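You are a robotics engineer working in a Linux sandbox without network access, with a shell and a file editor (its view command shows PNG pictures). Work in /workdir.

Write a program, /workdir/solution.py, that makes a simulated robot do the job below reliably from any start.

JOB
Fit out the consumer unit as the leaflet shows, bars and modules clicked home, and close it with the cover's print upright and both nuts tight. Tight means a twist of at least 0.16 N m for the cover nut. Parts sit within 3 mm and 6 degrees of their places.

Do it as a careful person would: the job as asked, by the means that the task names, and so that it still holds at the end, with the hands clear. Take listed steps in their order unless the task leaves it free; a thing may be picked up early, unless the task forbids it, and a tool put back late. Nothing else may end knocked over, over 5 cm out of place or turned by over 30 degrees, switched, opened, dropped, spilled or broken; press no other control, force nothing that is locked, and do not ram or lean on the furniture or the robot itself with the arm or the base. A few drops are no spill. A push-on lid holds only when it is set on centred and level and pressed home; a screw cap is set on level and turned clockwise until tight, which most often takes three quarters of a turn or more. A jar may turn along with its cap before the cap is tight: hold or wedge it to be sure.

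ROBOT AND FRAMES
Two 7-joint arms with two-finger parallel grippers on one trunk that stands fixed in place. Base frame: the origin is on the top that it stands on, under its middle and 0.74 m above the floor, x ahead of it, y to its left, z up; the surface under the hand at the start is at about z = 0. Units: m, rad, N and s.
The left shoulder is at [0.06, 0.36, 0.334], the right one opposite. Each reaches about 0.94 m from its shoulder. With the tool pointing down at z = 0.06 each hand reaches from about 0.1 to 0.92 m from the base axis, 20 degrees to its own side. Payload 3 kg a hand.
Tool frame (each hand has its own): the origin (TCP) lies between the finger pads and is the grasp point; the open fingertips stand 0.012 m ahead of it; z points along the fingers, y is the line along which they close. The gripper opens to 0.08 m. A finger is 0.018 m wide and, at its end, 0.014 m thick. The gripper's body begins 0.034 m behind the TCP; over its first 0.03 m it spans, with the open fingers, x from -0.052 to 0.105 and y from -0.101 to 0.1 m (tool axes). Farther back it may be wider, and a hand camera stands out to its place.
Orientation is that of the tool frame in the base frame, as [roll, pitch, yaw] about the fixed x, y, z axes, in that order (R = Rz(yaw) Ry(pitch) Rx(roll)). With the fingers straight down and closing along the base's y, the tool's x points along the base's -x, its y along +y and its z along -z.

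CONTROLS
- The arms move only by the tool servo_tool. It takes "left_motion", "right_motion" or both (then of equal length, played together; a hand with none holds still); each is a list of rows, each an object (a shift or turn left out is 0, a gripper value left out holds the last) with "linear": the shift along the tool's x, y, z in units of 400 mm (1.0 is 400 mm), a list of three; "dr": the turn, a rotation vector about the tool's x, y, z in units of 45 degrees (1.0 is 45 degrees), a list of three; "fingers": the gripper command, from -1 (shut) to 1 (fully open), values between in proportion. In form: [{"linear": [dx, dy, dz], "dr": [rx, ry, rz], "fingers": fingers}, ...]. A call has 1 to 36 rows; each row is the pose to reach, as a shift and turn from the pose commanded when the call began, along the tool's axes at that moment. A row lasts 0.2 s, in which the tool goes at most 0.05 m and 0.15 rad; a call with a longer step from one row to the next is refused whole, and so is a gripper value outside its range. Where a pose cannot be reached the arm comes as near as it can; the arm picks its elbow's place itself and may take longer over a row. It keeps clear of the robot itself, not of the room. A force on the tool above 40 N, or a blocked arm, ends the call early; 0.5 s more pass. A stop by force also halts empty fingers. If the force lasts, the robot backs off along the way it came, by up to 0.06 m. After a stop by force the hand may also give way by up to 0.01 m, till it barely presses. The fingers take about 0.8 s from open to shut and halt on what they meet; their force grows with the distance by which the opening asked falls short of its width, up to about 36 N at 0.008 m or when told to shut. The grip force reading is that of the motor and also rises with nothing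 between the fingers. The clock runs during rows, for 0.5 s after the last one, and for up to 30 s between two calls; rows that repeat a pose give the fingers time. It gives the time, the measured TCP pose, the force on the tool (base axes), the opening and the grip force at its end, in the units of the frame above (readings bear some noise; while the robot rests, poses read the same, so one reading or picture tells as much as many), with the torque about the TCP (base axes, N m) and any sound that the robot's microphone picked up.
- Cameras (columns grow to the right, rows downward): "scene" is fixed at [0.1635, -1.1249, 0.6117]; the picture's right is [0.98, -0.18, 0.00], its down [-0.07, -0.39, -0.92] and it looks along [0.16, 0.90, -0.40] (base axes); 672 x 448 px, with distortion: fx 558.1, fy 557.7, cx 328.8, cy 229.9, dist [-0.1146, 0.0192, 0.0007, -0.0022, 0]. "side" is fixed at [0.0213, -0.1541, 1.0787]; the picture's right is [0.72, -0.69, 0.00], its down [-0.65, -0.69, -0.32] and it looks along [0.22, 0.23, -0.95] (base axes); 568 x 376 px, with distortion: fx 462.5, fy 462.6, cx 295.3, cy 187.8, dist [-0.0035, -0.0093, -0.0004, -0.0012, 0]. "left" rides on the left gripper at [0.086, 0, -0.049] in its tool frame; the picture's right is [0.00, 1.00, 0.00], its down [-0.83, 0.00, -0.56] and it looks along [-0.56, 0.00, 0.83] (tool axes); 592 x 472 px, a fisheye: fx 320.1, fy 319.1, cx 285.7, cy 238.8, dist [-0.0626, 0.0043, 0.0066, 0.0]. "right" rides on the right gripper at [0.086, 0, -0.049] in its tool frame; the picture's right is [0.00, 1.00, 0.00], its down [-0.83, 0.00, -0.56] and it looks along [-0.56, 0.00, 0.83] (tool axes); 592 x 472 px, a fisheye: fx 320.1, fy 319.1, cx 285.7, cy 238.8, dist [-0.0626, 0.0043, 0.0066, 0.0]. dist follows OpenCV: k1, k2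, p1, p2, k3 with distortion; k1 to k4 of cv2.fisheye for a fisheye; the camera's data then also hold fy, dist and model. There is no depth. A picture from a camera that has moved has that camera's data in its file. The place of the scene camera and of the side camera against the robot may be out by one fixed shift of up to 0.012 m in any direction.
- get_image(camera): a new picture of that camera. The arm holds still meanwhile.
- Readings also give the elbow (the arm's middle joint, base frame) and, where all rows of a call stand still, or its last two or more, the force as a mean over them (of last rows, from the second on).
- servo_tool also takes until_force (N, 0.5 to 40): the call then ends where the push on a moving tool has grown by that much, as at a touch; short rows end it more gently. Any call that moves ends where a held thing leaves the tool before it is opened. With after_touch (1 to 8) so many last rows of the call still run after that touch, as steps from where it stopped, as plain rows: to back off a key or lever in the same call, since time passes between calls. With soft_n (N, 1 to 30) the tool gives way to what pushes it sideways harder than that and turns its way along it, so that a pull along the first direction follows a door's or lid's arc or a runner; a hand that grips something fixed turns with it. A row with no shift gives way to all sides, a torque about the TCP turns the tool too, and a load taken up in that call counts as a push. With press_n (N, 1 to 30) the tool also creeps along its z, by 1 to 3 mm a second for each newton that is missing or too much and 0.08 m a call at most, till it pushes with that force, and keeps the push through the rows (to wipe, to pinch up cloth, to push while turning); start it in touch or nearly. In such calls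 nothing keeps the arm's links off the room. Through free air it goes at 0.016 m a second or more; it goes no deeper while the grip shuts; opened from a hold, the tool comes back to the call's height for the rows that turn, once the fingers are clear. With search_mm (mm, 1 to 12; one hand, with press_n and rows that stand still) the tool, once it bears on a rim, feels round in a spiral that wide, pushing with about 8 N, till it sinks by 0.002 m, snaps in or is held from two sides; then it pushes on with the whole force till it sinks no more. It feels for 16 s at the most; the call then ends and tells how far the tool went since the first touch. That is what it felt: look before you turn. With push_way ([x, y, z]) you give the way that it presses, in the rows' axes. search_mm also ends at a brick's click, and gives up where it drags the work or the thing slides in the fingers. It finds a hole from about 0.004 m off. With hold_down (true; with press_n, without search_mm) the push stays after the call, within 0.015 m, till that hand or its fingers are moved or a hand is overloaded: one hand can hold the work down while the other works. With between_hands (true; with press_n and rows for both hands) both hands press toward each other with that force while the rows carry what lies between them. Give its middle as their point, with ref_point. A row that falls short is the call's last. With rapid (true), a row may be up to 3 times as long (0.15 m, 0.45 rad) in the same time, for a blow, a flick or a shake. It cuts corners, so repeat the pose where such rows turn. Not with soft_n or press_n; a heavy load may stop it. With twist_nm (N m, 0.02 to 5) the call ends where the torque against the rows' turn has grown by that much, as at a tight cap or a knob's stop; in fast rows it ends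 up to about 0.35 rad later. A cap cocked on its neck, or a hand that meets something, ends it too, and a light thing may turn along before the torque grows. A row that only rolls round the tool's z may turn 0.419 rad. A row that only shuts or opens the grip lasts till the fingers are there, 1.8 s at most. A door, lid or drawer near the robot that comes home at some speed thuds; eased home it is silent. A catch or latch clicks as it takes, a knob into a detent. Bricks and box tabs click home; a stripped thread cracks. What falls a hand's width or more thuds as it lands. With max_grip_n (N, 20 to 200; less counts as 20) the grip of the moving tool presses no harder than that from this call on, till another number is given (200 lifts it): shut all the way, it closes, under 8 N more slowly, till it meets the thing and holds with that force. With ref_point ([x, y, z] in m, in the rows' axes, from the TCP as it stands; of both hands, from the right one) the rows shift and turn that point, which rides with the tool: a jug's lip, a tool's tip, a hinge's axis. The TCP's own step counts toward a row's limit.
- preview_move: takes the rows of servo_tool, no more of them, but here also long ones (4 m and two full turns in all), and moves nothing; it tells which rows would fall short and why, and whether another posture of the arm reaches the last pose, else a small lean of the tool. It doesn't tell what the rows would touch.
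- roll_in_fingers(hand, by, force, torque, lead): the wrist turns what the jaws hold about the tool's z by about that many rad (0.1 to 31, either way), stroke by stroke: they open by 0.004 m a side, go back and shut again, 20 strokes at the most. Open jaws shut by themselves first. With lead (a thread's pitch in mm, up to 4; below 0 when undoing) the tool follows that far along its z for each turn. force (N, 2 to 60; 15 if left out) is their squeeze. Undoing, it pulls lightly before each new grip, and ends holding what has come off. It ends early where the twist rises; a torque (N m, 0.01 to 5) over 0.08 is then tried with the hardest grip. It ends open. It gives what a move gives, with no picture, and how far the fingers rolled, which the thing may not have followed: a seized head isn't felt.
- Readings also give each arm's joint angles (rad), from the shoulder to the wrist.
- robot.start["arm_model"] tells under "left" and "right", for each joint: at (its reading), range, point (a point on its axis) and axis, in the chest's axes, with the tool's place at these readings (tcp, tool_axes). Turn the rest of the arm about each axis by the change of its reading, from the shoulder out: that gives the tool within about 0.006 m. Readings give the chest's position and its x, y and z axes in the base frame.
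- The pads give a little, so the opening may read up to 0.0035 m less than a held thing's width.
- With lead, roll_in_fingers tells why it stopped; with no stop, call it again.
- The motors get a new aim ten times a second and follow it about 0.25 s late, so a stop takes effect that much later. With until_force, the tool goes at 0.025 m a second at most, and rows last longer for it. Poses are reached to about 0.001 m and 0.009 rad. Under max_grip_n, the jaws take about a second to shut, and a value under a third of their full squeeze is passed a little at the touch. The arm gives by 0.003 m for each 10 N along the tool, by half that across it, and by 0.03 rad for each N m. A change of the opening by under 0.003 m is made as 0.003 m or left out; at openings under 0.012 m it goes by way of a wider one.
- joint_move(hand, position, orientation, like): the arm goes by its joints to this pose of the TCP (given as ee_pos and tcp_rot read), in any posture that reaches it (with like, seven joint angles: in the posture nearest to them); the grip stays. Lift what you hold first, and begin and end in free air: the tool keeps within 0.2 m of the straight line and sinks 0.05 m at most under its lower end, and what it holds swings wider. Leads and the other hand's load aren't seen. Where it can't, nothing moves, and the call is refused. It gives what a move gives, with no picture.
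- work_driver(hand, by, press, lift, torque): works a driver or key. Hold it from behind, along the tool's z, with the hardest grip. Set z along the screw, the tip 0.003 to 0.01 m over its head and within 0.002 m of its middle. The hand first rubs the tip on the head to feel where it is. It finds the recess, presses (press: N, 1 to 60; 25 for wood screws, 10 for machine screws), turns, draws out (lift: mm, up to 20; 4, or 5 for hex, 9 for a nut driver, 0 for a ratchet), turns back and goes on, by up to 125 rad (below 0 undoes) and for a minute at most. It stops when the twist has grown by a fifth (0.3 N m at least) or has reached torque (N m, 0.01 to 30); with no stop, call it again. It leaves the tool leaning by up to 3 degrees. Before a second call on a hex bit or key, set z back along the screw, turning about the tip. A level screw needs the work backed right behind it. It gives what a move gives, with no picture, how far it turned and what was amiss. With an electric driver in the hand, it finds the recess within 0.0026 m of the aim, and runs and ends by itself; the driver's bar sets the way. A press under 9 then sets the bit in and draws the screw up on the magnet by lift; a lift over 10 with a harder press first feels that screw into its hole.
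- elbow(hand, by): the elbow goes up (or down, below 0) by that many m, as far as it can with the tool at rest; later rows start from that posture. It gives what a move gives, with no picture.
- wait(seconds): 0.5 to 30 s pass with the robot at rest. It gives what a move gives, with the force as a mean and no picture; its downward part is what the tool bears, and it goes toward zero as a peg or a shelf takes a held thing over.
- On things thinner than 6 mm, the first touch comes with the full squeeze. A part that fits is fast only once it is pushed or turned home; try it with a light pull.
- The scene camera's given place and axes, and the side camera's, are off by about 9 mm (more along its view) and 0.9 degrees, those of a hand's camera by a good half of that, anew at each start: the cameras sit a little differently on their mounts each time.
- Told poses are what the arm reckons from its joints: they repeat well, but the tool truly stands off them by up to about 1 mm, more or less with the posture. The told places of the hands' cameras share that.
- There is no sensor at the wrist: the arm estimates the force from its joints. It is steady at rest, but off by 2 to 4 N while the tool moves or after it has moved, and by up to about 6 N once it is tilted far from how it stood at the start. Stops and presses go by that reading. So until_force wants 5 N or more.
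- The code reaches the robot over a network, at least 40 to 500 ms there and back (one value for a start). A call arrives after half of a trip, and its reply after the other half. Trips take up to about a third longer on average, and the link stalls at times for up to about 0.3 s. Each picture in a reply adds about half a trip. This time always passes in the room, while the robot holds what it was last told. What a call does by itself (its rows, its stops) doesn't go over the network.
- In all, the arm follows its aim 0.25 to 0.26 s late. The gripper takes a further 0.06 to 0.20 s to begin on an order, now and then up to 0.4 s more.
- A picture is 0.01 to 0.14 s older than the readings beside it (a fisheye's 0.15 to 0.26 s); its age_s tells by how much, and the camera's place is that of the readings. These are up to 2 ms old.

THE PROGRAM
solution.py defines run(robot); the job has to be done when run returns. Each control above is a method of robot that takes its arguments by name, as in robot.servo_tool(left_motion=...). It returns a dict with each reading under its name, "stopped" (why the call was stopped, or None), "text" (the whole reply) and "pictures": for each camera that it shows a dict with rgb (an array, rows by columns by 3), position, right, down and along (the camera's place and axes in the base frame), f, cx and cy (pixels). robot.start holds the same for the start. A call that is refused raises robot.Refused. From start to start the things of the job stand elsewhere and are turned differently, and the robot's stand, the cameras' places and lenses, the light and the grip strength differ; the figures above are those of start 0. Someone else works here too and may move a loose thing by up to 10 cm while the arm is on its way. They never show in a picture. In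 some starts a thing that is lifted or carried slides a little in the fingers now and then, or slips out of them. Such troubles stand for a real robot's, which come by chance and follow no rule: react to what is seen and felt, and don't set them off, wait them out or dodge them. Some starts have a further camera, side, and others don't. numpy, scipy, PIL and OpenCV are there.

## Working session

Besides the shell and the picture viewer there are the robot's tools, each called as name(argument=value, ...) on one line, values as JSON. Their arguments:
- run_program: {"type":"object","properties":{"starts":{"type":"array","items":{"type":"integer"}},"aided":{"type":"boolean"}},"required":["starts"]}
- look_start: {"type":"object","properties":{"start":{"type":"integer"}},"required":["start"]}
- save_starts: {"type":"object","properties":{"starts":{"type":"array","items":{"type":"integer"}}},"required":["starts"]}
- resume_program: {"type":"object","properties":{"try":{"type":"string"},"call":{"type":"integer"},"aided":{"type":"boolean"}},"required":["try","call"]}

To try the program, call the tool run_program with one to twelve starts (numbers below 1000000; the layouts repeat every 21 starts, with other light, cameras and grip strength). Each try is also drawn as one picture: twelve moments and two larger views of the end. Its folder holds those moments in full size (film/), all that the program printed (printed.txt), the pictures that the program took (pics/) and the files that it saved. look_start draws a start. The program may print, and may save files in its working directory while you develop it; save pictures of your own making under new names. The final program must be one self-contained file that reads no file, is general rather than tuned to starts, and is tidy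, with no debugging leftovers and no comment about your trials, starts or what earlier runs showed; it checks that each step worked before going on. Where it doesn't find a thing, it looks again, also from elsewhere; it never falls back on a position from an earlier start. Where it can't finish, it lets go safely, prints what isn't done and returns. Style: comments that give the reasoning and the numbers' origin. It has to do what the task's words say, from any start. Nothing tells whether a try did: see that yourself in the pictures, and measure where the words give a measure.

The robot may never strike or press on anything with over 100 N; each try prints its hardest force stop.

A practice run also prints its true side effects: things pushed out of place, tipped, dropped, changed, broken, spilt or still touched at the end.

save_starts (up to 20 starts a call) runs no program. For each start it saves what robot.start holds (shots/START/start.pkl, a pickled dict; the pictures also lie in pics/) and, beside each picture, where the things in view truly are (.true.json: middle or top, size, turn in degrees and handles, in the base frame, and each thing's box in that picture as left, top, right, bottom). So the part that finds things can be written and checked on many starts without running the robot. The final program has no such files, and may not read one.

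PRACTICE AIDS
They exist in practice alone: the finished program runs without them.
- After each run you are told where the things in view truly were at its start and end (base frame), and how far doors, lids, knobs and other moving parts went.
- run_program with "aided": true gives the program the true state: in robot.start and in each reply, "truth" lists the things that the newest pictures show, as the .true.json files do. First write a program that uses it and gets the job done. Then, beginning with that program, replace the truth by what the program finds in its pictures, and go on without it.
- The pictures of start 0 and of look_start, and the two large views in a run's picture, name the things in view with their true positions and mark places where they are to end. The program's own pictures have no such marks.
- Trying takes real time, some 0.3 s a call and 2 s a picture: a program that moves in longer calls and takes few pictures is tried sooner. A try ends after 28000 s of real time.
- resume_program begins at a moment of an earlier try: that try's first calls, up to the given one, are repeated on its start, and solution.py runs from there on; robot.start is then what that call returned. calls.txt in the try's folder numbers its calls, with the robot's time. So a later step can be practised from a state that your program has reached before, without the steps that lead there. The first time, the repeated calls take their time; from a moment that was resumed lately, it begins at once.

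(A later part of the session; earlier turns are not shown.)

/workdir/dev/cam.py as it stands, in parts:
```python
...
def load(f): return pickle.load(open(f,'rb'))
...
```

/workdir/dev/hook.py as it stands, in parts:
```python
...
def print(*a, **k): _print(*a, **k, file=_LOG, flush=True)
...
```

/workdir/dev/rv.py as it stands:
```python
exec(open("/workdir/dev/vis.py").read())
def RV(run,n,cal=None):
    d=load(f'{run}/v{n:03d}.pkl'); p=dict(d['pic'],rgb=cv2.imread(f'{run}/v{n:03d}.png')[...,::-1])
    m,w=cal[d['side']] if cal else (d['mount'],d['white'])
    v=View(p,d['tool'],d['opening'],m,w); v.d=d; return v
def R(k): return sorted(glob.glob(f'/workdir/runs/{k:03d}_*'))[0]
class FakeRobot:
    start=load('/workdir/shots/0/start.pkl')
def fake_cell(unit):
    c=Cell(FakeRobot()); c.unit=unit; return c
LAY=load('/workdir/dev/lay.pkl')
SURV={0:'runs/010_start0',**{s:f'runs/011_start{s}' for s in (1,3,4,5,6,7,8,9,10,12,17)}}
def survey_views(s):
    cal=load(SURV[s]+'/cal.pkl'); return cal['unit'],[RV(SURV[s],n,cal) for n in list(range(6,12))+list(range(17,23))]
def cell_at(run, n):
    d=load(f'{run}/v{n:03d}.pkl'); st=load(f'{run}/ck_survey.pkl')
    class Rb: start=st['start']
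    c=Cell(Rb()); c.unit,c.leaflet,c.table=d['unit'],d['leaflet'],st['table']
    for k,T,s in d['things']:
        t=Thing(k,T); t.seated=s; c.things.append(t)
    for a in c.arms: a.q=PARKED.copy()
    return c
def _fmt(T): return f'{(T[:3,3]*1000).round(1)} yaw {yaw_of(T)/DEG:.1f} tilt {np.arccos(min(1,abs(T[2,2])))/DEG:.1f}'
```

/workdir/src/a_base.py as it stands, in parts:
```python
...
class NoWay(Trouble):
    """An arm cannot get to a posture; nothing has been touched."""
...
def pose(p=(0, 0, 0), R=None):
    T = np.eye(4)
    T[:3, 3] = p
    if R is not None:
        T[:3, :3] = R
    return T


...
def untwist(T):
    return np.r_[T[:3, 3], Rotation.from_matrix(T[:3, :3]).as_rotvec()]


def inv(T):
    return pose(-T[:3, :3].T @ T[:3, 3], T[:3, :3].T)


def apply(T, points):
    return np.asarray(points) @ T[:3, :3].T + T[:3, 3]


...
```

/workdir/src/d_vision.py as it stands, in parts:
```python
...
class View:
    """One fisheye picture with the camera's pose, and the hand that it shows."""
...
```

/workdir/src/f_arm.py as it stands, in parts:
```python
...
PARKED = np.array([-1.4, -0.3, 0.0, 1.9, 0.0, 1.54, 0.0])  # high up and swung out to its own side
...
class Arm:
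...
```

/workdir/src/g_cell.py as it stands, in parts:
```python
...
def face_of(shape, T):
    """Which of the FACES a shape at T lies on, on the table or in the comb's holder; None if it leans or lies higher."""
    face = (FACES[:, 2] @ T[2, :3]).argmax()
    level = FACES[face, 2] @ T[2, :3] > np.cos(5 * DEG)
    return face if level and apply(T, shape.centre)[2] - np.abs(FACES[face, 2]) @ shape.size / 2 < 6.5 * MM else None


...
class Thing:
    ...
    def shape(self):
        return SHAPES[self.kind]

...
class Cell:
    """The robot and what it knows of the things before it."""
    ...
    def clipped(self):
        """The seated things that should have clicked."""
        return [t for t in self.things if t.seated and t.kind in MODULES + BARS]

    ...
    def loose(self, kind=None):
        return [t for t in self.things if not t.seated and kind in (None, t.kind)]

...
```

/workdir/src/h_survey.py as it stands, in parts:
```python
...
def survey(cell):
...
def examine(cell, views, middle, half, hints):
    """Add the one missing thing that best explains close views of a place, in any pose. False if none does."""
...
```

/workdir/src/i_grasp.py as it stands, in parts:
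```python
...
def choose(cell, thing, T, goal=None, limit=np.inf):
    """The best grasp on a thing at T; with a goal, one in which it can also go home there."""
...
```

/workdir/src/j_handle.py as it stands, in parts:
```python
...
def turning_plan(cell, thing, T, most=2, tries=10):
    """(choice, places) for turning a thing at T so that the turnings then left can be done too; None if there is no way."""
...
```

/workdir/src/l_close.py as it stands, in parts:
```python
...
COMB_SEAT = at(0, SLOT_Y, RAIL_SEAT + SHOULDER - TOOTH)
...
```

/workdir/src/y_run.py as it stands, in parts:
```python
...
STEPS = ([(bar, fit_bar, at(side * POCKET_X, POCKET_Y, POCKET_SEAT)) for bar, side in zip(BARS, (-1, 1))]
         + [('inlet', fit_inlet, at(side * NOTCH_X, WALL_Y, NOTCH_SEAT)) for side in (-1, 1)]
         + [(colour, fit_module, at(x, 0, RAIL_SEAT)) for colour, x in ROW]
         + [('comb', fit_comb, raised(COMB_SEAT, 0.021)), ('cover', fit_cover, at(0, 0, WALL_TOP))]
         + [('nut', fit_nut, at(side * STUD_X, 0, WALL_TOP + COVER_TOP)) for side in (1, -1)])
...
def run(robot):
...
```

run_program(starts=[20,106,213,322,425,534])

```text
start 20: the program ran to its end; ended at 1813 s after 985 calls; force stops 0; side effects: none; picture: runs/050_start20/film.png
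truly, at the start (base frame, m): cable inlet middle [0.181, -0.027, 0.012], turned -112.0 degrees; cable inlet middle [0.222, -0.179, 0.012], turned -81.0 degrees; comb busbar middle [0.485, -0.37, 0.015], turned -90.0 degrees; consumer unit cover middle [0.392, 0.268, 0.028], turned -94.0 degrees; neutral bar middle [0.171, 0.158, 0.011], turned -77.0 degrees; earth bar middle [0.182, 0.3, 0.011], turned -114.0 degrees; red main switch middle [0.375, -0.458, 0.037], turned -90.0 degrees; yellow trip switch middle [0.394, -0.291, 0.037], turned -101.0 degrees; purple marked breaker middle [0.257, -0.447, 0.037], turned -88.0 degrees; blue marked breaker middle [0.22, -0.304, 0.037], turned -87.0 degrees; blue marked breaker middle [0.157, -0.457, 0.037], turned -86.0 degrees; black marked breaker middle [0.233, -0.393, 0.037], turned -91.0 degrees; green marked breaker middle [0.253, -0.565, 0.037], turned -119.0 degrees; green marked breaker middle [0.156, -0.248, 0.037], turned -106.0 degrees; stair timer module middle [0.374, -0.363, 0.035], turned -85.0 degrees; blank module middle [0.404, -0.515, 0.033], turned -88.0 degrees
truly, at the end (base frame, m): comb busbar middle [0.324, -0.101, 0.067], turned 90.0 degrees; consumer unit cover middle [0.36, -0.101, 0.073], turned -90.0 degrees; neutral bar middle [0.422, -0.04, 0.036], turned -90.0 degrees; earth bar middle [0.422, -0.16, 0.036], turned -90.0 degrees; red main switch middle [0.36, -0.001, 0.059], turned -90.0 degrees; yellow trip switch middle [0.36, -0.037, 0.059], turned -90.0 degrees; purple marked breaker middle [0.36, -0.064, 0.059], turned -90.0 degrees; blue marked breaker middle [0.36, -0.082, 0.059], turned -90.0 degrees; blue marked breaker middle [0.36, -0.1, 0.059], turned -90.0 degrees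; black marked breaker middle [0.36, -0.118, 0.059], turned -90.0 degrees; green marked breaker middle [0.36, -0.136, 0.059], turned -90.0 degrees; green marked breaker middle [0.36, -0.154, 0.059], turned -90.0 degrees; stair timer module middle [0.36, -0.172, 0.057], turned -90.0 degrees; blank module middle [0.36, -0.19, 0.055], turned -90.0 degrees; blank module middle [0.36, -0.208, 0.055], turned -90.0 degrees; cover nut middle [0.36, 0.033, 0.092], turned 18.0 degrees
The consumer unit is fitted out and closed, and both nuts are tight.

start 106: the program ran to its end; ended at 1795 s after 930 calls; force stops 0; side effects: none; picture: runs/050_start106/film.png
truly, at the start (base frame, m): cable inlet middle [0.179, 0.039, 0.012], turned -79.0 degrees; cable inlet middle [0.204, -0.055, 0.012], turned -119.0 degrees; comb busbar middle [0.485, -0.22, 0.015], turned -90.0 degrees; consumer unit cover middle [0.379, 0.387, 0.028], turned -88.0 degrees; neutral bar middle [0.17, 0.242, 0.011], turned -56.0 degrees; earth bar middle [0.221, 0.338, 0.011], turned -115.0 degrees; red main switch middle [0.393, -0.284, 0.037], turned -80.0 degrees; yellow trip switch middle [0.396, -0.162, 0.037], turned -87.0 degrees; purple marked breaker middle [0.22, -0.301, 0.037], turned -81.0 degrees; blue marked breaker middle [0.184, -0.128, 0.037], turned -83.0 degrees; blue marked breaker middle [0.239, -0.354, 0.037], turned -84.0 degrees; black marked breaker middle [0.183, -0.242, 0.037], turned -92.0 degrees; green marked breaker middle [0.364, -0.444, 0.037], turned -91.0 degrees; green marked breaker middle [0.297, -0.143, 0.037], turned -117.0 degrees; stair timer module middle [0.385, -0.207, 0.035], turned -93.0 degrees; blank module middle [0.368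, -0.344, 0.033], turned -98.0 degrees
truly, at the end (base frame, m): cable inlet middle [0.272, -0.01, 0.033], turned -90.0 degrees; cable inlet middle [0.272, 0.11, 0.033], turned -90.0 degrees; comb busbar middle [0.323, 0.05, 0.067], turned 90.0 degrees; consumer unit cover middle [0.36, 0.05, 0.073], turned -90.0 degrees; neutral bar middle [0.422, 0.11, 0.036], turned -90.0 degrees; earth bar middle [0.422, -0.01, 0.036], turned -89.0 degrees; red main switch middle [0.36, 0.149, 0.059], turned -90.0 degrees; yellow trip switch middle [0.36, 0.113, 0.059], turned -90.0 degrees; purple marked breaker middle [0.36, 0.086, 0.059], turned -90.0 degrees; blue marked breaker middle [0.36, 0.068, 0.059], turned -90.0 degrees; blue marked breaker middle [0.36, 0.05, 0.059], turned -90.0 degrees; black marked breaker middle [0.36, 0.032, 0.059], turned -90.0 degrees; green marked breaker middle [0.36, -0.004, 0.059], turned -90.0 degrees; green marked breaker middle [0.36, 0.014, 0.059], turned -91.0 degrees; stair timer module middle [0.36, -0.022, 0.057], turned -90.0 degrees; blank module middle [0.36, -0.04, 0.055], turned -90.0 degrees
The consumer unit is fitted out and closed, and both nuts are tight.

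start 213: the program ran to its end; ended at 1879 s after 1008 calls; force stops 1, the hardest at 40 N; side effects: none; picture: runs/050_start213/film.png
truly, at the start (base frame, m): cable inlet middle [0.191, 0.037, 0.012], turned -68.0 degrees; cable inlet middle [0.235, -0.021, 0.012], turned -76.0 degrees; comb busbar middle [0.485, -0.22, 0.015], turned -90.0 degrees; consumer unit cover middle [0.39, 0.39, 0.028], turned -89.0 degrees; neutral bar middle [0.17, 0.193, 0.011], turned -102.0 degrees; earth bar middle [0.201, 0.446, 0.011], turned -102.0 degrees; red main switch middle [0.385, -0.306, 0.037], turned -91.0 degrees; yellow trip switch middle [0.374, -0.155, 0.037], turned -91.0 degrees; purple marked breaker middle [0.28, -0.302, 0.037], turned -94.0 degrees; blue marked breaker middle [0.268, -0.13, 0.037], turned -105.0 degrees; blue marked breaker middle [0.152, -0.238, 0.037], turned -103.0 degrees; black marked breaker middle [0.257, -0.253, 0.037], turned -91.0 degrees; green marked breaker middle [0.286, -0.398, 0.037], turned -120.0 degrees; green marked breaker middle [0.236, -0.18, 0.037], turned -86.0 degrees; stair timer module middle [0.405, -0.222, 0.035], turned -86.0 degrees; blank module middle [0.385, -0.356, 0.033], turned -86.0 degrees
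truly, at the end (base frame, m): cable inlet middle [0.271, 0.11, 0.033], turned -90.0 degrees; cable inlet middle [0.271, -0.01, 0.033], turned -90.0 degrees; comb busbar middle [0.324, 0.05, 0.067], turned -90.0 degrees; consumer unit cover middle [0.36, 0.049, 0.073], turned -90.0 degrees; neutral bar middle [0.422, 0.11, 0.036], turned -90.0 degrees; earth bar middle [0.422, -0.01, 0.036], turned 90.0 degrees; red main switch middle [0.36, 0.149, 0.059], turned -90.0 degrees; yellow trip switch middle [0.36, 0.113, 0.059], turned -90.0 degrees; purple marked breaker middle [0.36, 0.086, 0.059], turned -90.0 degrees; blue marked breaker middle [0.36, 0.068, 0.059], turned -90.0 degrees; blue marked breaker middle [0.36, 0.05, 0.059], turned -90.0 degrees; black marked breaker middle [0.36, 0.032, 0.059], turned -90.0 degrees; green marked breaker middle [0.36, -0.004, 0.059], turned -90.0 degrees; green marked breaker middle [0.36, 0.014, 0.059], turned -90.0 degrees; stair timer module middle [0.36, -0.022, 0.057], turned -90.0 degrees; blank module middle [0.36, -0.058, 0.055], turned -90.0 degrees
The consumer unit is fitted out and closed, and both nuts are tight.

start 322: the program ran to its end; ended at 2615 s after 1374 calls; force stops 0; side effects: none; picture: runs/050_start322/film.png
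truly, at the start (base frame, m): cable inlet middle [0.165, 0.02, 0.012], turned -55.0 degrees; cable inlet middle [0.211, 0.028, 0.012], turned -93.0 degrees; comb busbar middle [0.485, -0.22, 0.015], turned -90.0 degrees; consumer unit cover middle [0.391, 0.407, 0.028], turned -87.0 degrees; neutral bar middle [0.257, 0.255, 0.011], turned -105.0 degrees; earth bar middle [0.173, 0.373, 0.011], turned -80.0 degrees; red main switch middle [0.386, -0.303, 0.037], turned -86.0 degrees; yellow trip switch middle [0.394, -0.146, 0.037], turned -67.0 degrees; purple marked breaker middle [0.226, -0.309, 0.037], turned -93.0 degrees; blue marked breaker middle [0.195, -0.093, 0.037], turned -121.0 degrees; blue marked breaker middle [0.285, -0.349, 0.037], turned -89.0 degrees; black marked breaker middle [0.146, -0.228, 0.037], turned -110.0 degrees; green marked breaker middle [0.251, -0.397, 0.037], turned -95.0 degrees; green marked breaker middle [0.25, -0.205, 0.037], turned -85.0 degrees; stair timer module middle [0.406, -0.249, 0.035], turned -76.0 degrees; blank module middle [0.408, -0.355, 0.033], turned -91.0 degrees
truly, at the end (base frame, m): cable inlet middle [0.272, -0.01, 0.033], turned -90.0 degrees; cable inlet middle [0.272, 0.11, 0.033], turned -90.0 degrees; comb busbar middle [0.323, 0.05, 0.067], turned -90.0 degrees; consumer unit cover middle [0.36, 0.049, 0.073], turned -90.0 degrees; neutral bar middle [0.422, 0.11, 0.036], turned -90.0 degrees; earth bar middle [0.422, -0.01, 0.036], turned -90.0 degrees; red main switch middle [0.36, 0.149, 0.059], turned -90.0 degrees; yellow trip switch middle [0.36, 0.113, 0.059], turned -90.0 degrees; purple marked breaker middle [0.36, 0.086, 0.059], turned -89.0 degrees; blue marked breaker middle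 [0.36, 0.068, 0.059], turned -90.0 degrees; blue marked breaker middle [0.36, 0.05, 0.059], turned -90.0 degrees; black marked breaker middle [0.36, 0.032, 0.059], turned -90.0 degrees; green marked breaker middle [0.36, -0.004, 0.059], turned -90.0 degrees; green marked breaker middle [0.36, 0.014, 0.059], turned -90.0 degrees; stair timer module middle [0.36, -0.022, 0.057], turned -90.0 degrees; blank module middle [0.36, -0.04, 0.055], turned -90.0 degrees
neutral: stopped in row 8 (right hand): the held thing left the tool; the commanded pose is now the measured one
inlet: the fingers did not close on the inlet as they should
blank: stopped in row 8 (right hand): the held thing left the tool; the commanded pose is now the measured one
comb: stopped in row 4 (right hand): the held thing left the tool; the commanded pose is now the measured one
cover: stopped in row 7 (left hand): the held thing left the tool; the commanded pose is now the measured one
The consumer unit is fitted out and closed, and both nuts are tight.

start 425: the program ran to its end; ended at 1706 s after 933 calls; force stops 1, the hardest at 40 N; side effects: none; picture: runs/050_start425/film.png
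truly, at the start (base frame, m): cable inlet middle [0.231, -0.102, 0.012], turned -75.0 degrees; cable inlet middle [0.238, -0.186, 0.012], turned -95.0 degrees; comb busbar middle [0.485, -0.37, 0.015], turned -90.0 degrees; consumer unit cover middle [0.378, 0.26, 0.028], turned -89.0 degrees; neutral bar middle [0.174, 0.113, 0.011], turned -67.0 degrees; earth bar middle [0.225, 0.254, 0.011], turned -84.0 degrees; red main switch middle [0.377, -0.443, 0.037], turned -91.0 degrees; yellow trip switch middle [0.375, -0.313, 0.037], turned -94.0 degrees; purple marked breaker middle [0.265, -0.448, 0.037], turned -92.0 degrees; blue marked breaker middle [0.15, -0.178, 0.037], turned -85.0 degrees; blue marked breaker middle [0.27, -0.499, 0.037], turned -105.0 degrees; black marked breaker middle [0.238, -0.301, 0.037], turned -93.0 degrees; green marked breaker middle [0.165, -0.538, 0.037], turned -116.0 degrees; green marked breaker middle [0.258, -0.39, 0.037], turned -85.0 degrees; stair timer module middle [0.383, -0.368, 0.035], turned -93.0 degrees; blank module middle [0.405, -0.503, 0.033], turned -72.0 degrees
truly, at the end (base frame, m): cable inlet middle [0.272, -0.16, 0.033], turned -90.0 degrees; cable inlet middle [0.271, -0.04, 0.033], turned -90.0 degrees; comb busbar middle [0.498, -0.287, 0.01], turned -56.0 degrees; consumer unit cover middle [0.378, 0.26, 0.028], turned -89.0 degrees; neutral bar middle [0.422, -0.04, 0.036], turned -90.0 degrees; earth bar middle [0.422, -0.16, 0.036], turned -90.0 degrees; red main switch middle [0.36, -0.001, 0.059], turned -90.0 degrees; yellow trip switch middle [0.36, -0.037, 0.059], turned -90.0 degrees; purple marked breaker middle [0.36, -0.064, 0.059], turned -90.0 degrees; blue marked breaker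 middle [0.36, -0.1, 0.059], turned -90.0 degrees; blue marked breaker middle [0.36, -0.082, 0.059], turned -90.0 degrees; black marked breaker middle [0.36, -0.118, 0.059], turned -90.0 degrees; green marked breaker middle [0.36, -0.154, 0.059], turned -90.0 degrees; green marked breaker middle [0.36, -0.136, 0.059], turned -90.0 degrees; stair timer module middle [0.36, -0.172, 0.057], turned -90.0 degrees; blank module middle [0.36, -0.19, 0.055], turned -90.0 degrees
purple: stopped in row 4 (left hand): the held thing left the tool; the commanded pose is now the measured one
comb: stopped (right hand): the held thing left the tool; the commanded pose is now the measured one
comb: no hand can get at the comb
comb: no hand can get at the comb
comb: no hand can get at the comb
comb: no hand can get at the comb
comb: no hand can get at the comb
comb: no hand can get at the comb
comb: no hand can get at the comb
comb: no hand can get at the comb
comb: no hand can get at the comb
comb: no hand can get at the comb
comb: no hand can get at the comb
comb: no hand can get at the comb
comb: no hand can get at the comb
comb: no hand can get at the comb
comb: no hand can get at the comb
comb: no hand can get at the comb
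comb: no hand can get at the comb
comb: no hand can get at the comb
comb: no hand can get at the comb
Stopped: the comb could not be fitted. Not fitted: comb, cover, nut, nut

start 534: the program ran to its end; ended at 2120 s after 1326 calls; force stops 0; side effects: none; picture: runs/050_start534/film.png
truly, at the start (base frame, m): cable inlet middle [0.239, -0.076, 0.012], turned -119.0 degrees; cable inlet middle [0.176, -0.136, 0.012], turned -72.0 degrees; comb busbar middle [0.485, -0.37, 0.015], turned -90.0 degrees; consumer unit cover middle [0.386, 0.25, 0.028], turned -94.0 degrees; neutral bar middle [0.197, 0.132, 0.011], turned -95.0 degrees; earth bar middle [0.246, 0.209, 0.011], turned -81.0 degrees; red main switch middle [0.381, -0.436, 0.037], turned -90.0 degrees; yellow trip switch middle [0.376, -0.322, 0.037], turned -74.0 degrees; purple marked breaker middle [0.277, -0.443, 0.037], turned -93.0 degrees; blue marked breaker middle [0.199, -0.273, 0.037], turned -73.0 degrees; blue marked breaker middle [0.176, -0.449, 0.037], turned -81.0 degrees; black marked breaker middle [0.225, -0.399, 0.037], turned -99.0 degrees; green marked breaker middle [0.207, -0.505, 0.037], turned -90.0 degrees; green marked breaker middle [0.222, -0.345, 0.037], turned -86.0 degrees; stair timer module middle [0.382, -0.381, 0.035], turned -92.0 degrees; blank module middle [0.349, -0.488, 0.033], turned -77.0 degrees
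truly, at the end (base frame, m): cable inlet middle [0.272, -0.16, 0.033], turned -90.0 degrees; cable inlet middle [0.272, -0.04, 0.033], turned -90.0 degrees; comb busbar middle [0.377, -0.475, 0.062], turned -150.0 degrees; consumer unit cover middle [0.386, 0.25, 0.028], turned -94.0 degrees; neutral bar middle [0.422, -0.04, 0.036], turned -90.0 degrees; earth bar middle [0.422, -0.16, 0.036], turned -90.0 degrees; red main switch middle [0.36, -0.001, 0.059], turned -90.0 degrees; yellow trip switch middle [0.36, -0.037, 0.059], turned -90.0 degrees; purple marked breaker middle [0.36, -0.064, 0.059], turned -90.0 degrees; blue marked breaker middle [0.36, -0.082, 0.059], turned -90.0 degrees; blue marked breaker middle [0.36, -0.1, 0.059], turned -91.0 degrees; black marked breaker middle [0.36, -0.118, 0.059], turned -90.0 degrees; green marked breaker middle [0.36, -0.136, 0.059], turned -90.0 degrees; green marked breaker middle [0.36, -0.154, 0.059], turned -90.0 degrees; stair timer module middle [0.36, -0.172, 0.057], turned -90.0 degrees; blank module middle [0.36, -0.208, 0.055], turned -90.0 degrees
earth: the left hand did not get where it was sent
earth: the left hand did not get where it was sent
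comb: stopped in row 4 (right hand): the held thing left the tool; the commanded pose is now the measured one
comb: the comb is no longer in its place
comb: the comb is no longer in its place
comb: no hand can get at the comb
comb: no hand can get at the comb
comb: no hand can get at the comb
comb: no hand can get at the comb
comb: no hand can get at the comb
comb: no hand can get at the comb
comb: no hand can get at the comb
comb: no hand can get at the comb
comb: no hand can get at the comb
comb: no hand can get at the comb
comb: no hand can get at the comb
comb: no hand can get at the comb
comb: no hand can get at the comb
comb: no hand can get at the comb
comb: no hand can get at the comb
comb: no hand can get at the comb
comb: no hand can get at the comb
Stopped: the comb could not be fitted. Not fitted: comb, cover, nut, nut
```

```bash
cd /workdir; ls runs/050_start425 runs/050_start425/film; ls runs/050_start425/pics | tail -5; ls runs/050_start425/pics | wc -l; tail -75 runs/050_start425/calls.txt | cut -c1-150 | grep -v -e wait | head -50
```

```text
runs/050_start425:
calls.txt
film
film.png
pics
printed.txt
solution.py

runs/050_start425/film:
00_0s.png
01_59s.png
02_100s.png
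03_195s.png
04_270s.png
05_421s.png
06_581s.png
07_855s.png
08_1003s.png
09_1235s.png
10_1444s.png
11_1706s.png
944_right.png
947_right.json
947_right.png
950_right.json
950_right.png
200
857 1577.2 s joint_move
859 1578.9 s get_image
860 1580.6 s joint_move
861 1581.9 s joint_move
863 1583.6 s get_image
864 1585.6 s joint_move
865 1587.0 s joint_move
867 1588.7 s get_image
868 1594.1 s joint_move
869 1595.9 s joint_move
870 1597.3 s joint_move
872 1599.1 s get_image
873 1602.7 s joint_move
874 1604.4 s joint_move
876 1606.1 s get_image
877 1610.1 s joint_move
878 1613.5 s joint_move
879 1616.1 s joint_move
881 1617.8 s get_image
882 1620.9 s joint_move
884 1622.6 s get_image
885 1625.6 s joint_move
887 1627.3 s get_image
930 1703.4 s joint_move
931 1706.3 s joint_move
```

View /workdir/runs/050_start425/film.png

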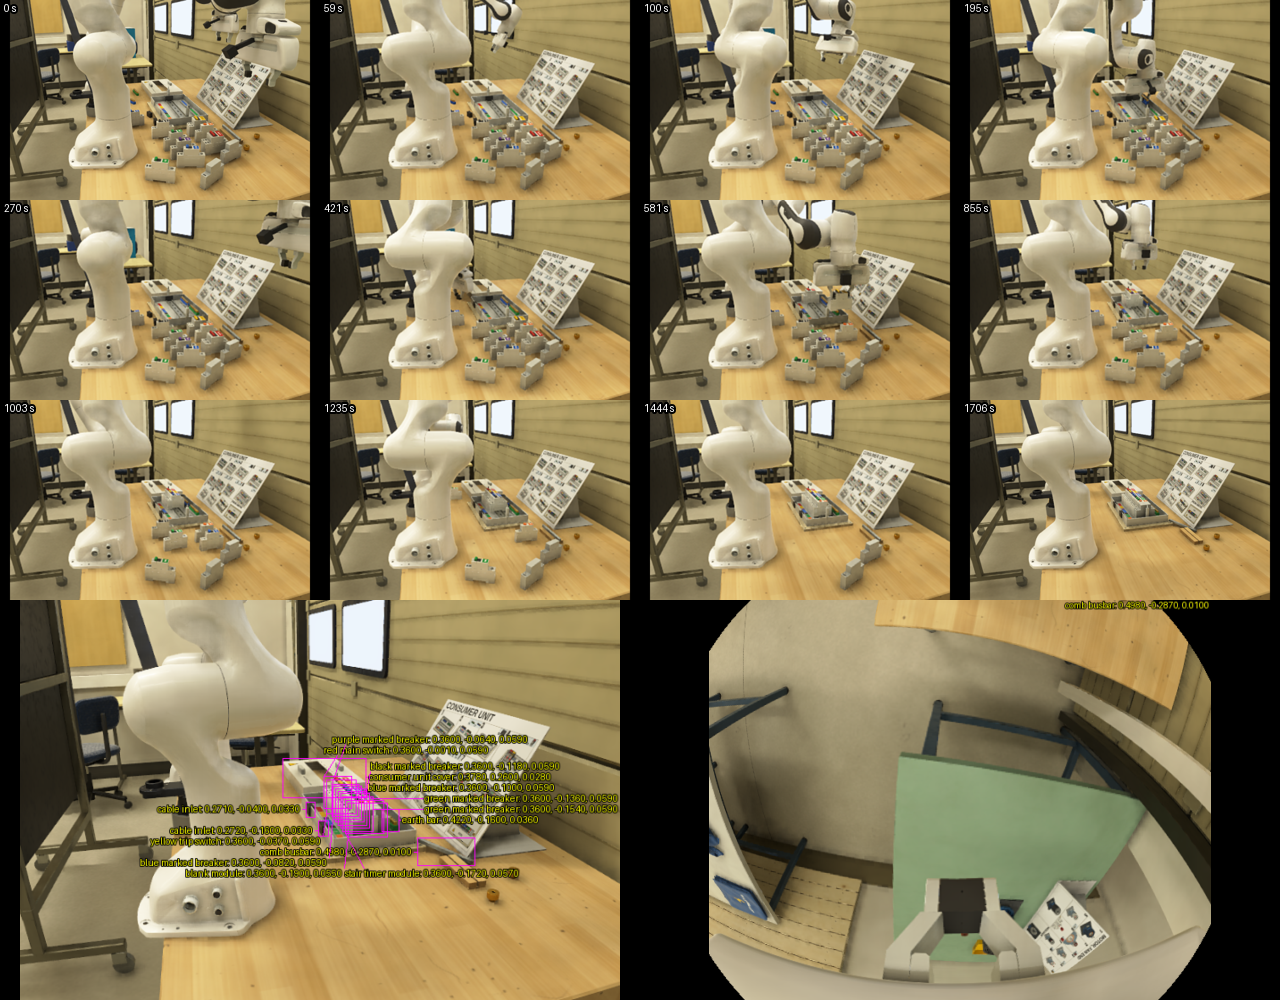

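View /workdir/runs/050_start534/film.png

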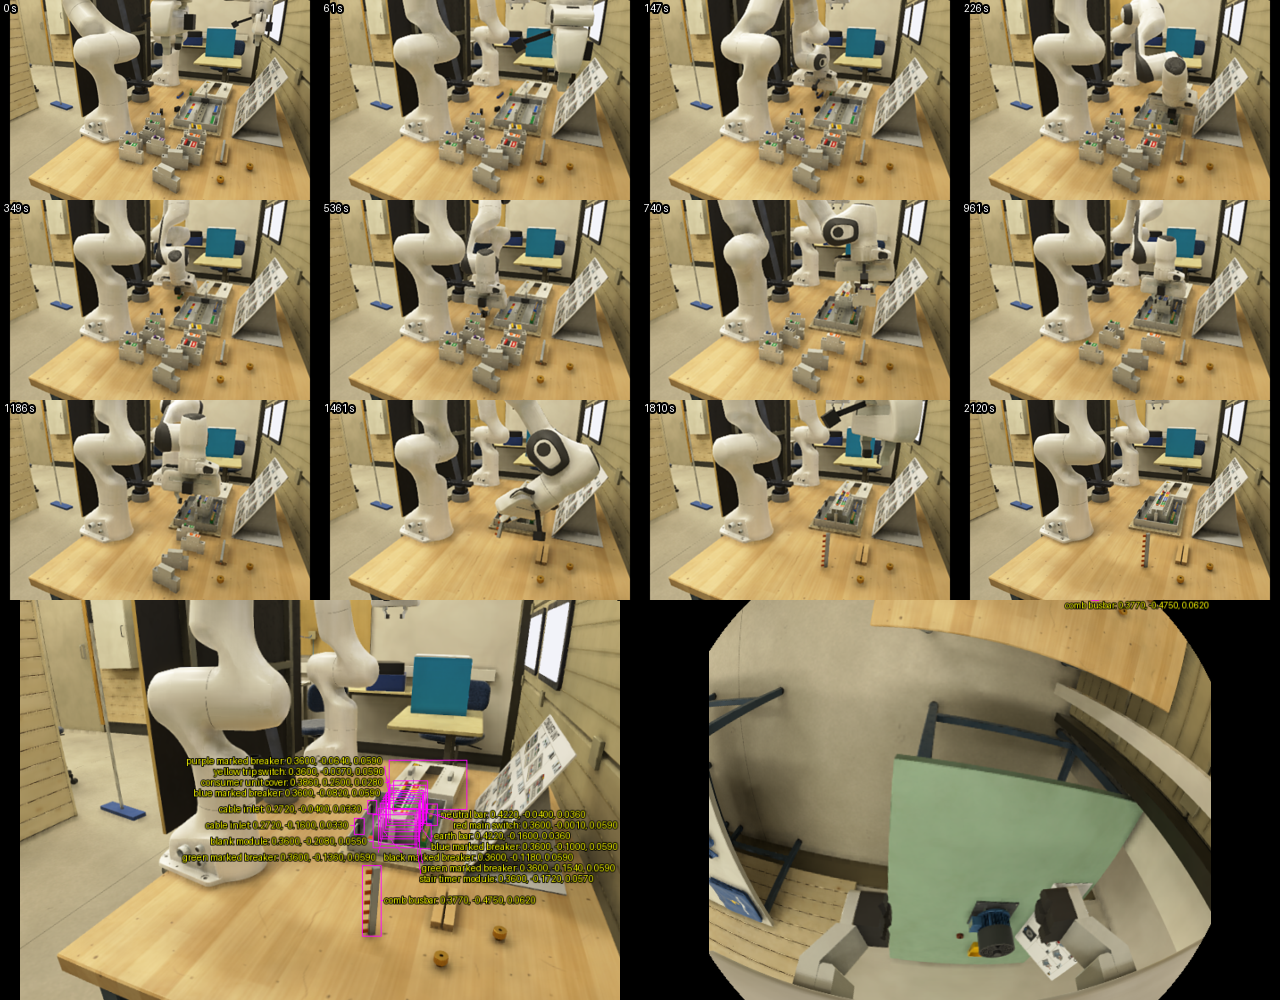

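save_starts(starts=[425,534])

```text
shots/425: start.pkl, pics/000_scene.true.json, pics/000_right.true.json, pics/000_left.true.json, pics/000_side.true.json
shots/534: start.pkl, pics/000_scene.true.json, pics/000_right.true.json, pics/000_left.true.json, pics/000_side.true.json
```

```bash
cd /workdir; cat runs/050_start425/pics/950_right.json; echo; ls runs/050_start425/pics | grep png | sort -n | tr '\n' ' ' | sed 's/.png//g; s/_right/r/g; s/_left/l/g'; echo; ls runs/050_start534/pics | grep png | sort -n | tr '\n' ' ' | sed 's/.png//g; s/_right/r/g; s/_left/l/g'; cat dev/sheet.py; sed -n 8,40p dev/vis.py; head -5 runs/050_start425/calls.txt
```

```text
{"position": [0.4797, -0.4135, 0.1982], "right": [-0.9932, 0.1171, -0.0003], "down": [0.0966, 0.821, 0.5627], "along": [0.0662, 0.5588, -0.8267], "f": 320.1, "cx": 285.7, "cy": 238.8, "fy": 319.1, "dist": [-0.0626, 0.0043, 0.0066, 0.0], "model": "fisheye", "age_s": 0.178}
000l 000r 000_scene 000_side 005l 009l 013l 017l 020l 024l 028l 032l 035l 039l 043l 049r 053r 057r 060r 064r 068r 071r 075r 079r 082r 086r 092r 104r 111r 134r 145r 152r 176l 208r 218r 224r 242r 247r 271l 281l 288l 296l 304r 314r 321r 346l 357l 363l 390r 417l 435r 438r 441r 444r 447r 450r 454r 457r 465l 476l 482l 509r 525r 536r 542r 567l 590r 601r 607r 633l 637l 661r 670r 676r 696r 713r 723r 729r 749r 766r 775r 781r 807l 816l 822l 839r 848r 854r 873r 883r 889r 909r 921r 925r 929r 934r 939r 944r 947r 950r 
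000l 000r 000_scene 000_side 005l 009l 013l 016l 020l 023l 027l 030l 034l 037l 041l 047r 051r 054r 058r 062r 066r 069r 073r 076r 080r 083r 088r 100r 107r 126l 137l 143l 215l 221l 278r 289r 295r 323l 333l 340l 367l 371l 390l 400l 406l 425l 432r 443r 449r 475l 485l 492l 518r 535r 546r 552r 572r 595l 606l 612l 639r 667l 677l 683l 709r 731l 741l 747l 772r 789r 798r 805r 821r 842l 853l 859l 886r 896r 902r 921r 930r 936r 956r 965r 971r 991r 1005r 1008r 1011r 1014r 1017r 1020r 1023r 1026r 1030r 1049r 1054r 1057r 1060r 1063r 1066r 1069r 1072r 1075r 1079r 1082r 1085r 1088r 1091r 1095r 1100r 1103r 1106r 1109r 1112r 1115r 1118r 1121r 1125r 1128r 1131r 1134r 1137r 1142l 1145l 1148l 1151l 1155l 1160r 1163r 1166r 1169r 1172r 1175r 1181l 1185l 1189l 1192l 1195l 1198l 1201l 1207r 1210r 1213r 1216r 1219r 1226l 1229l 1232l 1235l 1238l 1241l 1244l 1247l 1250l 1254l 1257l 1262r 1265r 1268r 1271r 1274r 1277r 1284l 1287l 1290l 1293l 1298l 1305r 1308r 1311r 1314r 1317r 1323l 1326l 1329l 1332l 1336l 1339l 1342l 1345l 1348l 1351l import cv2, numpy as np, sys, glob
def sheet(files, out, cols=3, scale=1.0, labels=None):
    ims=[]
    for i,f in enumerate(files):
        im=cv2.imread(f) if isinstance(f,str) else f.copy()
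        if im is None: im=np.zeros((100,100,3),np.uint8)
        if scale!=1: im=cv2.resize(im,None,fx=scale,fy=scale,interpolation=cv2.INTER_CUBIC if scale>1 else cv2.INTER_AREA)
        lab=labels[i] if labels else (f if isinstance(f,str) else '')
        cv2.putText(im,str(lab)[-40:],(3,14),0,0.45,(0,0,255),1)
        ims.append(im)
    h=max(i.shape[0] for i in ims); w=max(i.shape[1] for i in ims)
    rows=(len(ims)+cols-1)//cols
    S=np.zeros((rows*h,cols*w,3),np.uint8)
    for k,im in enumerate(ims):
        r,c=divmod(k,cols); S[r*h:r*h+im.shape[0],c*w:c*w+im.shape[1]]=im
    cv2.imwrite(out,S)
if __name__=='__main__':
    sheet(sys.argv[4:],sys.argv[1],int(sys.argv[2]),float(sys.argv[3]))
def load(f): return pickle.load(open(f,'rb'))
def overlay(v,shape,T,others=[],S=3,crop=True,pad=25,px=None):
    e=Edges(v,shape,T,others); off,tr=e.offsets(T,2) if len(e.points) else ([],[])
    uv=v.project(apply(T,e.points)) if len(e.points) else v.project(T[None,:3,3])
    lo=np.maximum(uv.min(0)-pad,0).astype(int) if crop else np.zeros(2,int); hi=np.minimum(uv.max(0)+pad,[592,472]).astype(int) if crop else np.array([592,472])
    if px: S=px/max(hi-lo)
    im=cv2.resize(v.rgb[lo[1]:hi[1],lo[0]:hi[0],::-1].astype(np.uint8),None,fx=S,fy=S,interpolation=cv2.INTER_CUBIC)
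    for p,o,t in zip(uv,off,tr):
        c=(0,255,0) if t>0.3 and abs(o)<0.6 else (0,200,255) if t>0.3 else (255,0,255)
        cv2.circle(im,tuple((((p-lo+0.5)*S-0.5)*16).astype(int)),20,c,-1,cv2.LINE_AA,4)
    return im
def render(v,scene,k=2):
    u,w=np.meshgrid(np.arange(0,592,k),np.arange(0,472,k)); px=np.c_[u.ravel(),w.ravel()].astype(float)
    d,p,c=trace(scene+[v.hand,(TABLE,np.eye(4))],v,v.rays(px))
    return p.reshape(u.shape),c.reshape(u.shape+(3,)),v.image[::k,::k]
NAMES={'inlet':'inlet','comb':'comb','cover':'cover','neutral':'neutral','earth':'earth','stair':'orange'}
def kind_of(n):
    for k,v in NAMES.items():
        if k in n: return v
    return n.split()[0]
def truth_parts(L): return [(kind_of(t['name']),flat(*t['centre'][:2],t['yaw']*DEG,0.005 if 'comb' in t['name'] else 0)) for t in L]
1 2.5 s joint_move
2 4.3 s joint_move
3 5.7 s wait
4 6.0 s get_image
5 17.6 s joint_move
```

```bash
cd /workdir; P=runs/050_start425/pics; Q=runs/050_start534/pics; python3 dev/sheet.py view/a.png 3 0.75 $P/921_right.png $P/939_right.png $P/950_right.png $Q/1030_right.png $Q/1049_right.png $Q/1095_right.png
```

```text
(no output)
```

View /workdir/view/a.png

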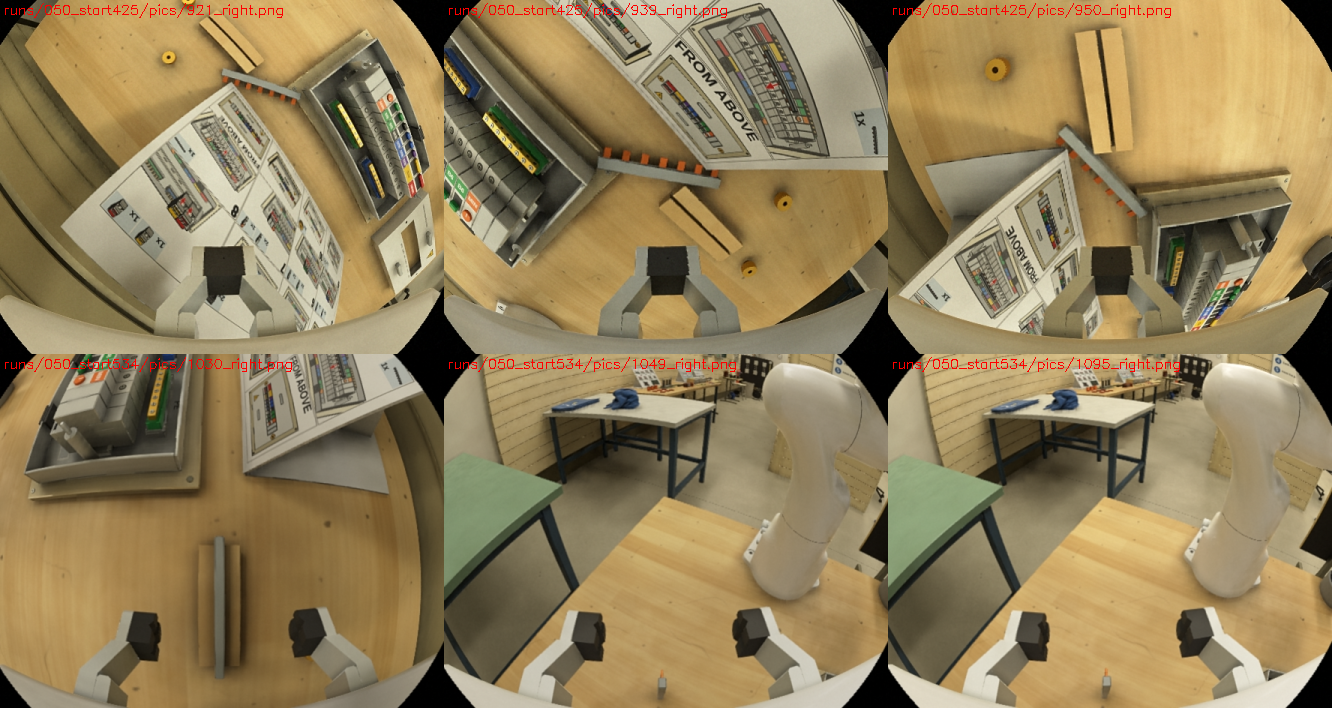

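```bash
cd /workdir; cat > dev/replay.py <<'E'
"""Rebuild the state of a final-build try from its pictures."""
exec(open('/workdir/dev/rv.py').read())
import json,re
def pic(run,n):
    f=glob.glob(f'{run}/pics/{n:03d}_[lr]*.png')[0]; p=json.load(open(f[:-3]+'json')); p['rgb']=cv2.imread(f)[...,::-1]
    return p,('left' if 'left' in f else 'right')
def PV(cell,run,n,opening=0.08):
    p,side=pic(run,n); a=getattr(cell,side); st=cell.robot.start; p0=st['pictures'][side]
    cam=lambda p: pose(p['position'],Rotation.from_matrix(np.array([p['right'],p['down'],p['along']]).T).as_matrix())
    tool0=pose(st[side+'_ee_pos'],Rotation.from_euler('xyz',st[side+'_tcp_rot']).as_matrix())
    v=View(p,cam(p)@inv(cam(p0))@tool0,opening,a.mount,a.white); v.side=side; return v
def numbers(run): return sorted(int(re.findall(r'(\d+)_[lr]\w+.png',f)[0]) for f in glob.glob(f'{run}/pics/*_[lr]*.png'))[2:]
def surveyed(run):
    s=int(run.split('start')[1]); f=f'{run}/surveyed.pkl'
    class Rb: start=load(f'/workdir/shots/{s}/start.pkl')
    c=Cell(Rb())
    if not os.path.exists(f):
        ns=numbers(run); g=globals(); old=g['look_from']
        def lf(arm,poses):
            if pic(run,ns[0])[1]!=arm.side: raise NoWay('')
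            return PV(c,run,ns.pop(0))
        g['look_from']=lf; to=Arm.take_over; Arm.take_over=lambda s: None
        survey(c); g['look_from']=old; Arm.take_over=to
        pickle.dump(dict(unit=c.unit,leaflet=c.leaflet,table=c.table,things=[(t.kind,t.T) for t in c.things],cal={a.side:(a.mount,a.white) for a in c.arms}),open(f,'wb'))
    d=load(f); c.unit,c.leaflet,c.table=d['unit'],d['leaflet'],d['table']; c.things=[Thing(*t) for t in d['things']]
    for a in c.arms: a.mount,a.white=d['cal'][a.side]; a.q=PARKED.copy()
    return c
def at_step(c,index):
    for k,m,p in STEPS[:index]:
        t=c.loose(k)[0]; t.T=c.unit@(COMB_SEAT if k=='comb' else p); t.seated=True
    c.clicks=len(c.clipped()); c.goals={kind: c.unit @ place for kind, _, place in STEPS + STEPS[:index:-1] + [STEPS[index]]}
    return c
def save_ck(c,n,f):
    st=dict(n=n,clicks=c.clicks,unit=c.unit,table=c.table,leaflet=c.leaflet,things=[dict(vars(t)) for t in c.things],view=0,fresh=True,last_seen=c.last_seen,
        start={k:v for k,v in c.robot.start.items() if k not in('pictures','truth','text')},arms={a.side:dict(mount=a.mount,white=a.white,load=None) for a in c.arms})
    pickle.dump(st,open(f,'wb'))
def debug(text,T=None): print('   '+text,'' if T is None else (untwist(T)*1000).round(1))
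E
cat > dev/t74.py <<'E'
exec(open('/workdir/dev/replay.py').read())
def ex(run,ns,m,op):
    c=at_step(surveyed(run),15); t=c.loose('comb')[0]; print('holder',_fmt(t.T)); c.things.remove(t)
    vs=[PV(c,run,n,op) for n in ns]; examine(c,vs,np.array(m),0.1,[]); t=c.things[-1]; print(t.kind,_fmt(t.T),t.fallen,face_of(t.shape,t.T),apply(t.T,t.shape.centre)); 
    ch=choose(c,t,t.T,c.goals['comb'],65); print('choice',ch and ch.cost, 'turn',bool(turning_plan(c,t,t.T)))
    pickle.dump(t.T,open(f'{run}/comb{ns[0]}.pkl','wb'))
ex('runs/050_start534',[1014,1017,1020,1023,1026],(0.485,-0.37,0.02),0.0)
ex('runs/050_start534',[1063,1066,1069,1072,1075],(0.377,-0.475,0.02),0.06)
ex('runs/050_start534',[1079,1082,1085,1088,1091],(0.377,-0.475,0.02),0.06)
ex('runs/050_start534',[1109,1112,1115,1118,1121],(0.377,-0.475,0.02),0.06)
ex('runs/050_start534',[1125,1128,1131,1134,1137],(0.377,-0.475,0.02),0.06)
ex('runs/050_start425',[934,939,944,947,950],(0.498,-0.287,0.01),0.0)
E
time python3 dev/t74.py; grep -h -o '^[a-z]*: .*left the tool' runs/*/log.txt runs/*/printed.txt | cut -d: -f1 | sort | uniq -c
```

```text
   leaflet 0.94 [ -7.8  65.1   0.1  -0.3  -0.4 -38.5]
   leaflet 0.91 [ -6.3  66.   -0.4   0.1   0.6 -40.2]
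holder [ 484.3 -370.3    5. ] yaw -90.0 tilt 0.0
   examine comb 1.39 0.98 [ 0.486 -0.371  0.014] [-0.    0.08  1.  ] 
comb [ 484.8 -371.1    3. ] yaw -89.7 tilt 0.0 False 0 [ 0.4848 -0.3711  0.0135]
choice None turn True
holder [ 484.3 -370.3    5. ] yaw -90.0 tilt 0.0
   examine comb 1.01 0.88 [ 0.377 -0.482  0.061] [-1.    0.03 -0.04] 
comb [ 367.  -477.    61.9] yaw 157.2 tilt 90.0 False 1 [ 0.3765 -0.4813  0.0619]
choice 25.92111411784941 turn True
holder [ 484.3 -370.3    5. ] yaw -90.0 tilt 0.0
   examine comb 1.34 0.89 [ 0.377 -0.475  0.062] [-1.  0. -0.] 
comb [ 367.9 -479.9   62.3] yaw 126.1 tilt 90.0 False 1 [ 0.377  -0.4748  0.0623]
choice 29.841784853936257 turn True
holder [ 484.3 -370.3    5. ] yaw -90.0 tilt 0.0
   examine comb 0.92 0.89 [ 0.384 -0.495  0.057] [ 0.89 -0.26  0.37] 
comb [ 381.  -504.4   53.3] yaw -71.5 tilt 68.5 True None [ 0.3843 -0.4952  0.0571]
choice 28.057416006143193 turn True
holder [ 484.3 -370.3    5. ] yaw -90.0 tilt 0.0
   examine comb 0.34 0.38 [ 0.381 -0.477  0.073] [-1.  0.  0.] 
holder [ 484.3 -370.3    5. ] yaw -90.0 tilt 0.0 False 0 [ 0.4843 -0.3703  0.0075]
      3 black
      1 blank
      5 blue
      4 comb
      2 cover
     14 green
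      7 neutral
      1 nut
      1 orange
      2 purple
      1 red
      1 yellowTraceback (most recent call last):
  File "/workdir/dev/t74.py", line 11, in <module>
    ex('runs/050_start534',[1125,1128,1131,1134,1137],(0.377,-0.475,0.02),0.06)
    ~~^^^^^^^^^^^^^^^^^^^^^^^^^^^^^^^^^^^^^^^^^^^^^^^^^^^^^^^^^^^^^^^^^^^^^^^^^
  File "/workdir/dev/t74.py", line 5, in ex
    ch=choose(c,t,t.T,c.goals['comb'],65); print('choice',ch and ch.cost, 'turn',bool(turning_plan(c,t,t.T)))
                                                                                      ~~~~~~~~~~~~^^^^^^^^^
  File "/workdir/src/j_handle.py", line 199, in turning_plan
    for choice, left, rest in itertools.islice(turnings(cell, thing, T, most), tries):
                              ~~~~~~~~~~~~~~~~^^^^^^^^^^^^^^^^^^^^^^^^^^^^^^^^^^^^^^^
  File "/workdir/src/i_turn.py", line 76, in turnings
    for left, slant, rest in resting_poses(thing.kind):
                             ~~~~~~~~~~~~~^^^^^^^^^^^^
  File "/workdir/src/i_turn.py", line 49, in resting_poses
    for left, R in list(zip(TURNINGS[kind], FACES))[kind == 'comb':5]:
                            ~~~~~~~~^^^^^^
KeyError: 'holder'

real	1m49.184s
user	2m10.252s
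sys	0m3.375s
```

```bash
cd /workdir; Q=runs/050_start534/pics; python3 dev/sheet.py view/a.png 5 0.5 $(for n in 1063 1066 1069 1072 1075 1079 1082 1085 1088 1091 1109 1112 1115 1118 1121 1339 1342 1345 1348 1351; do ls $Q/${n}_*.png; done)
```

```text
(no output)
```

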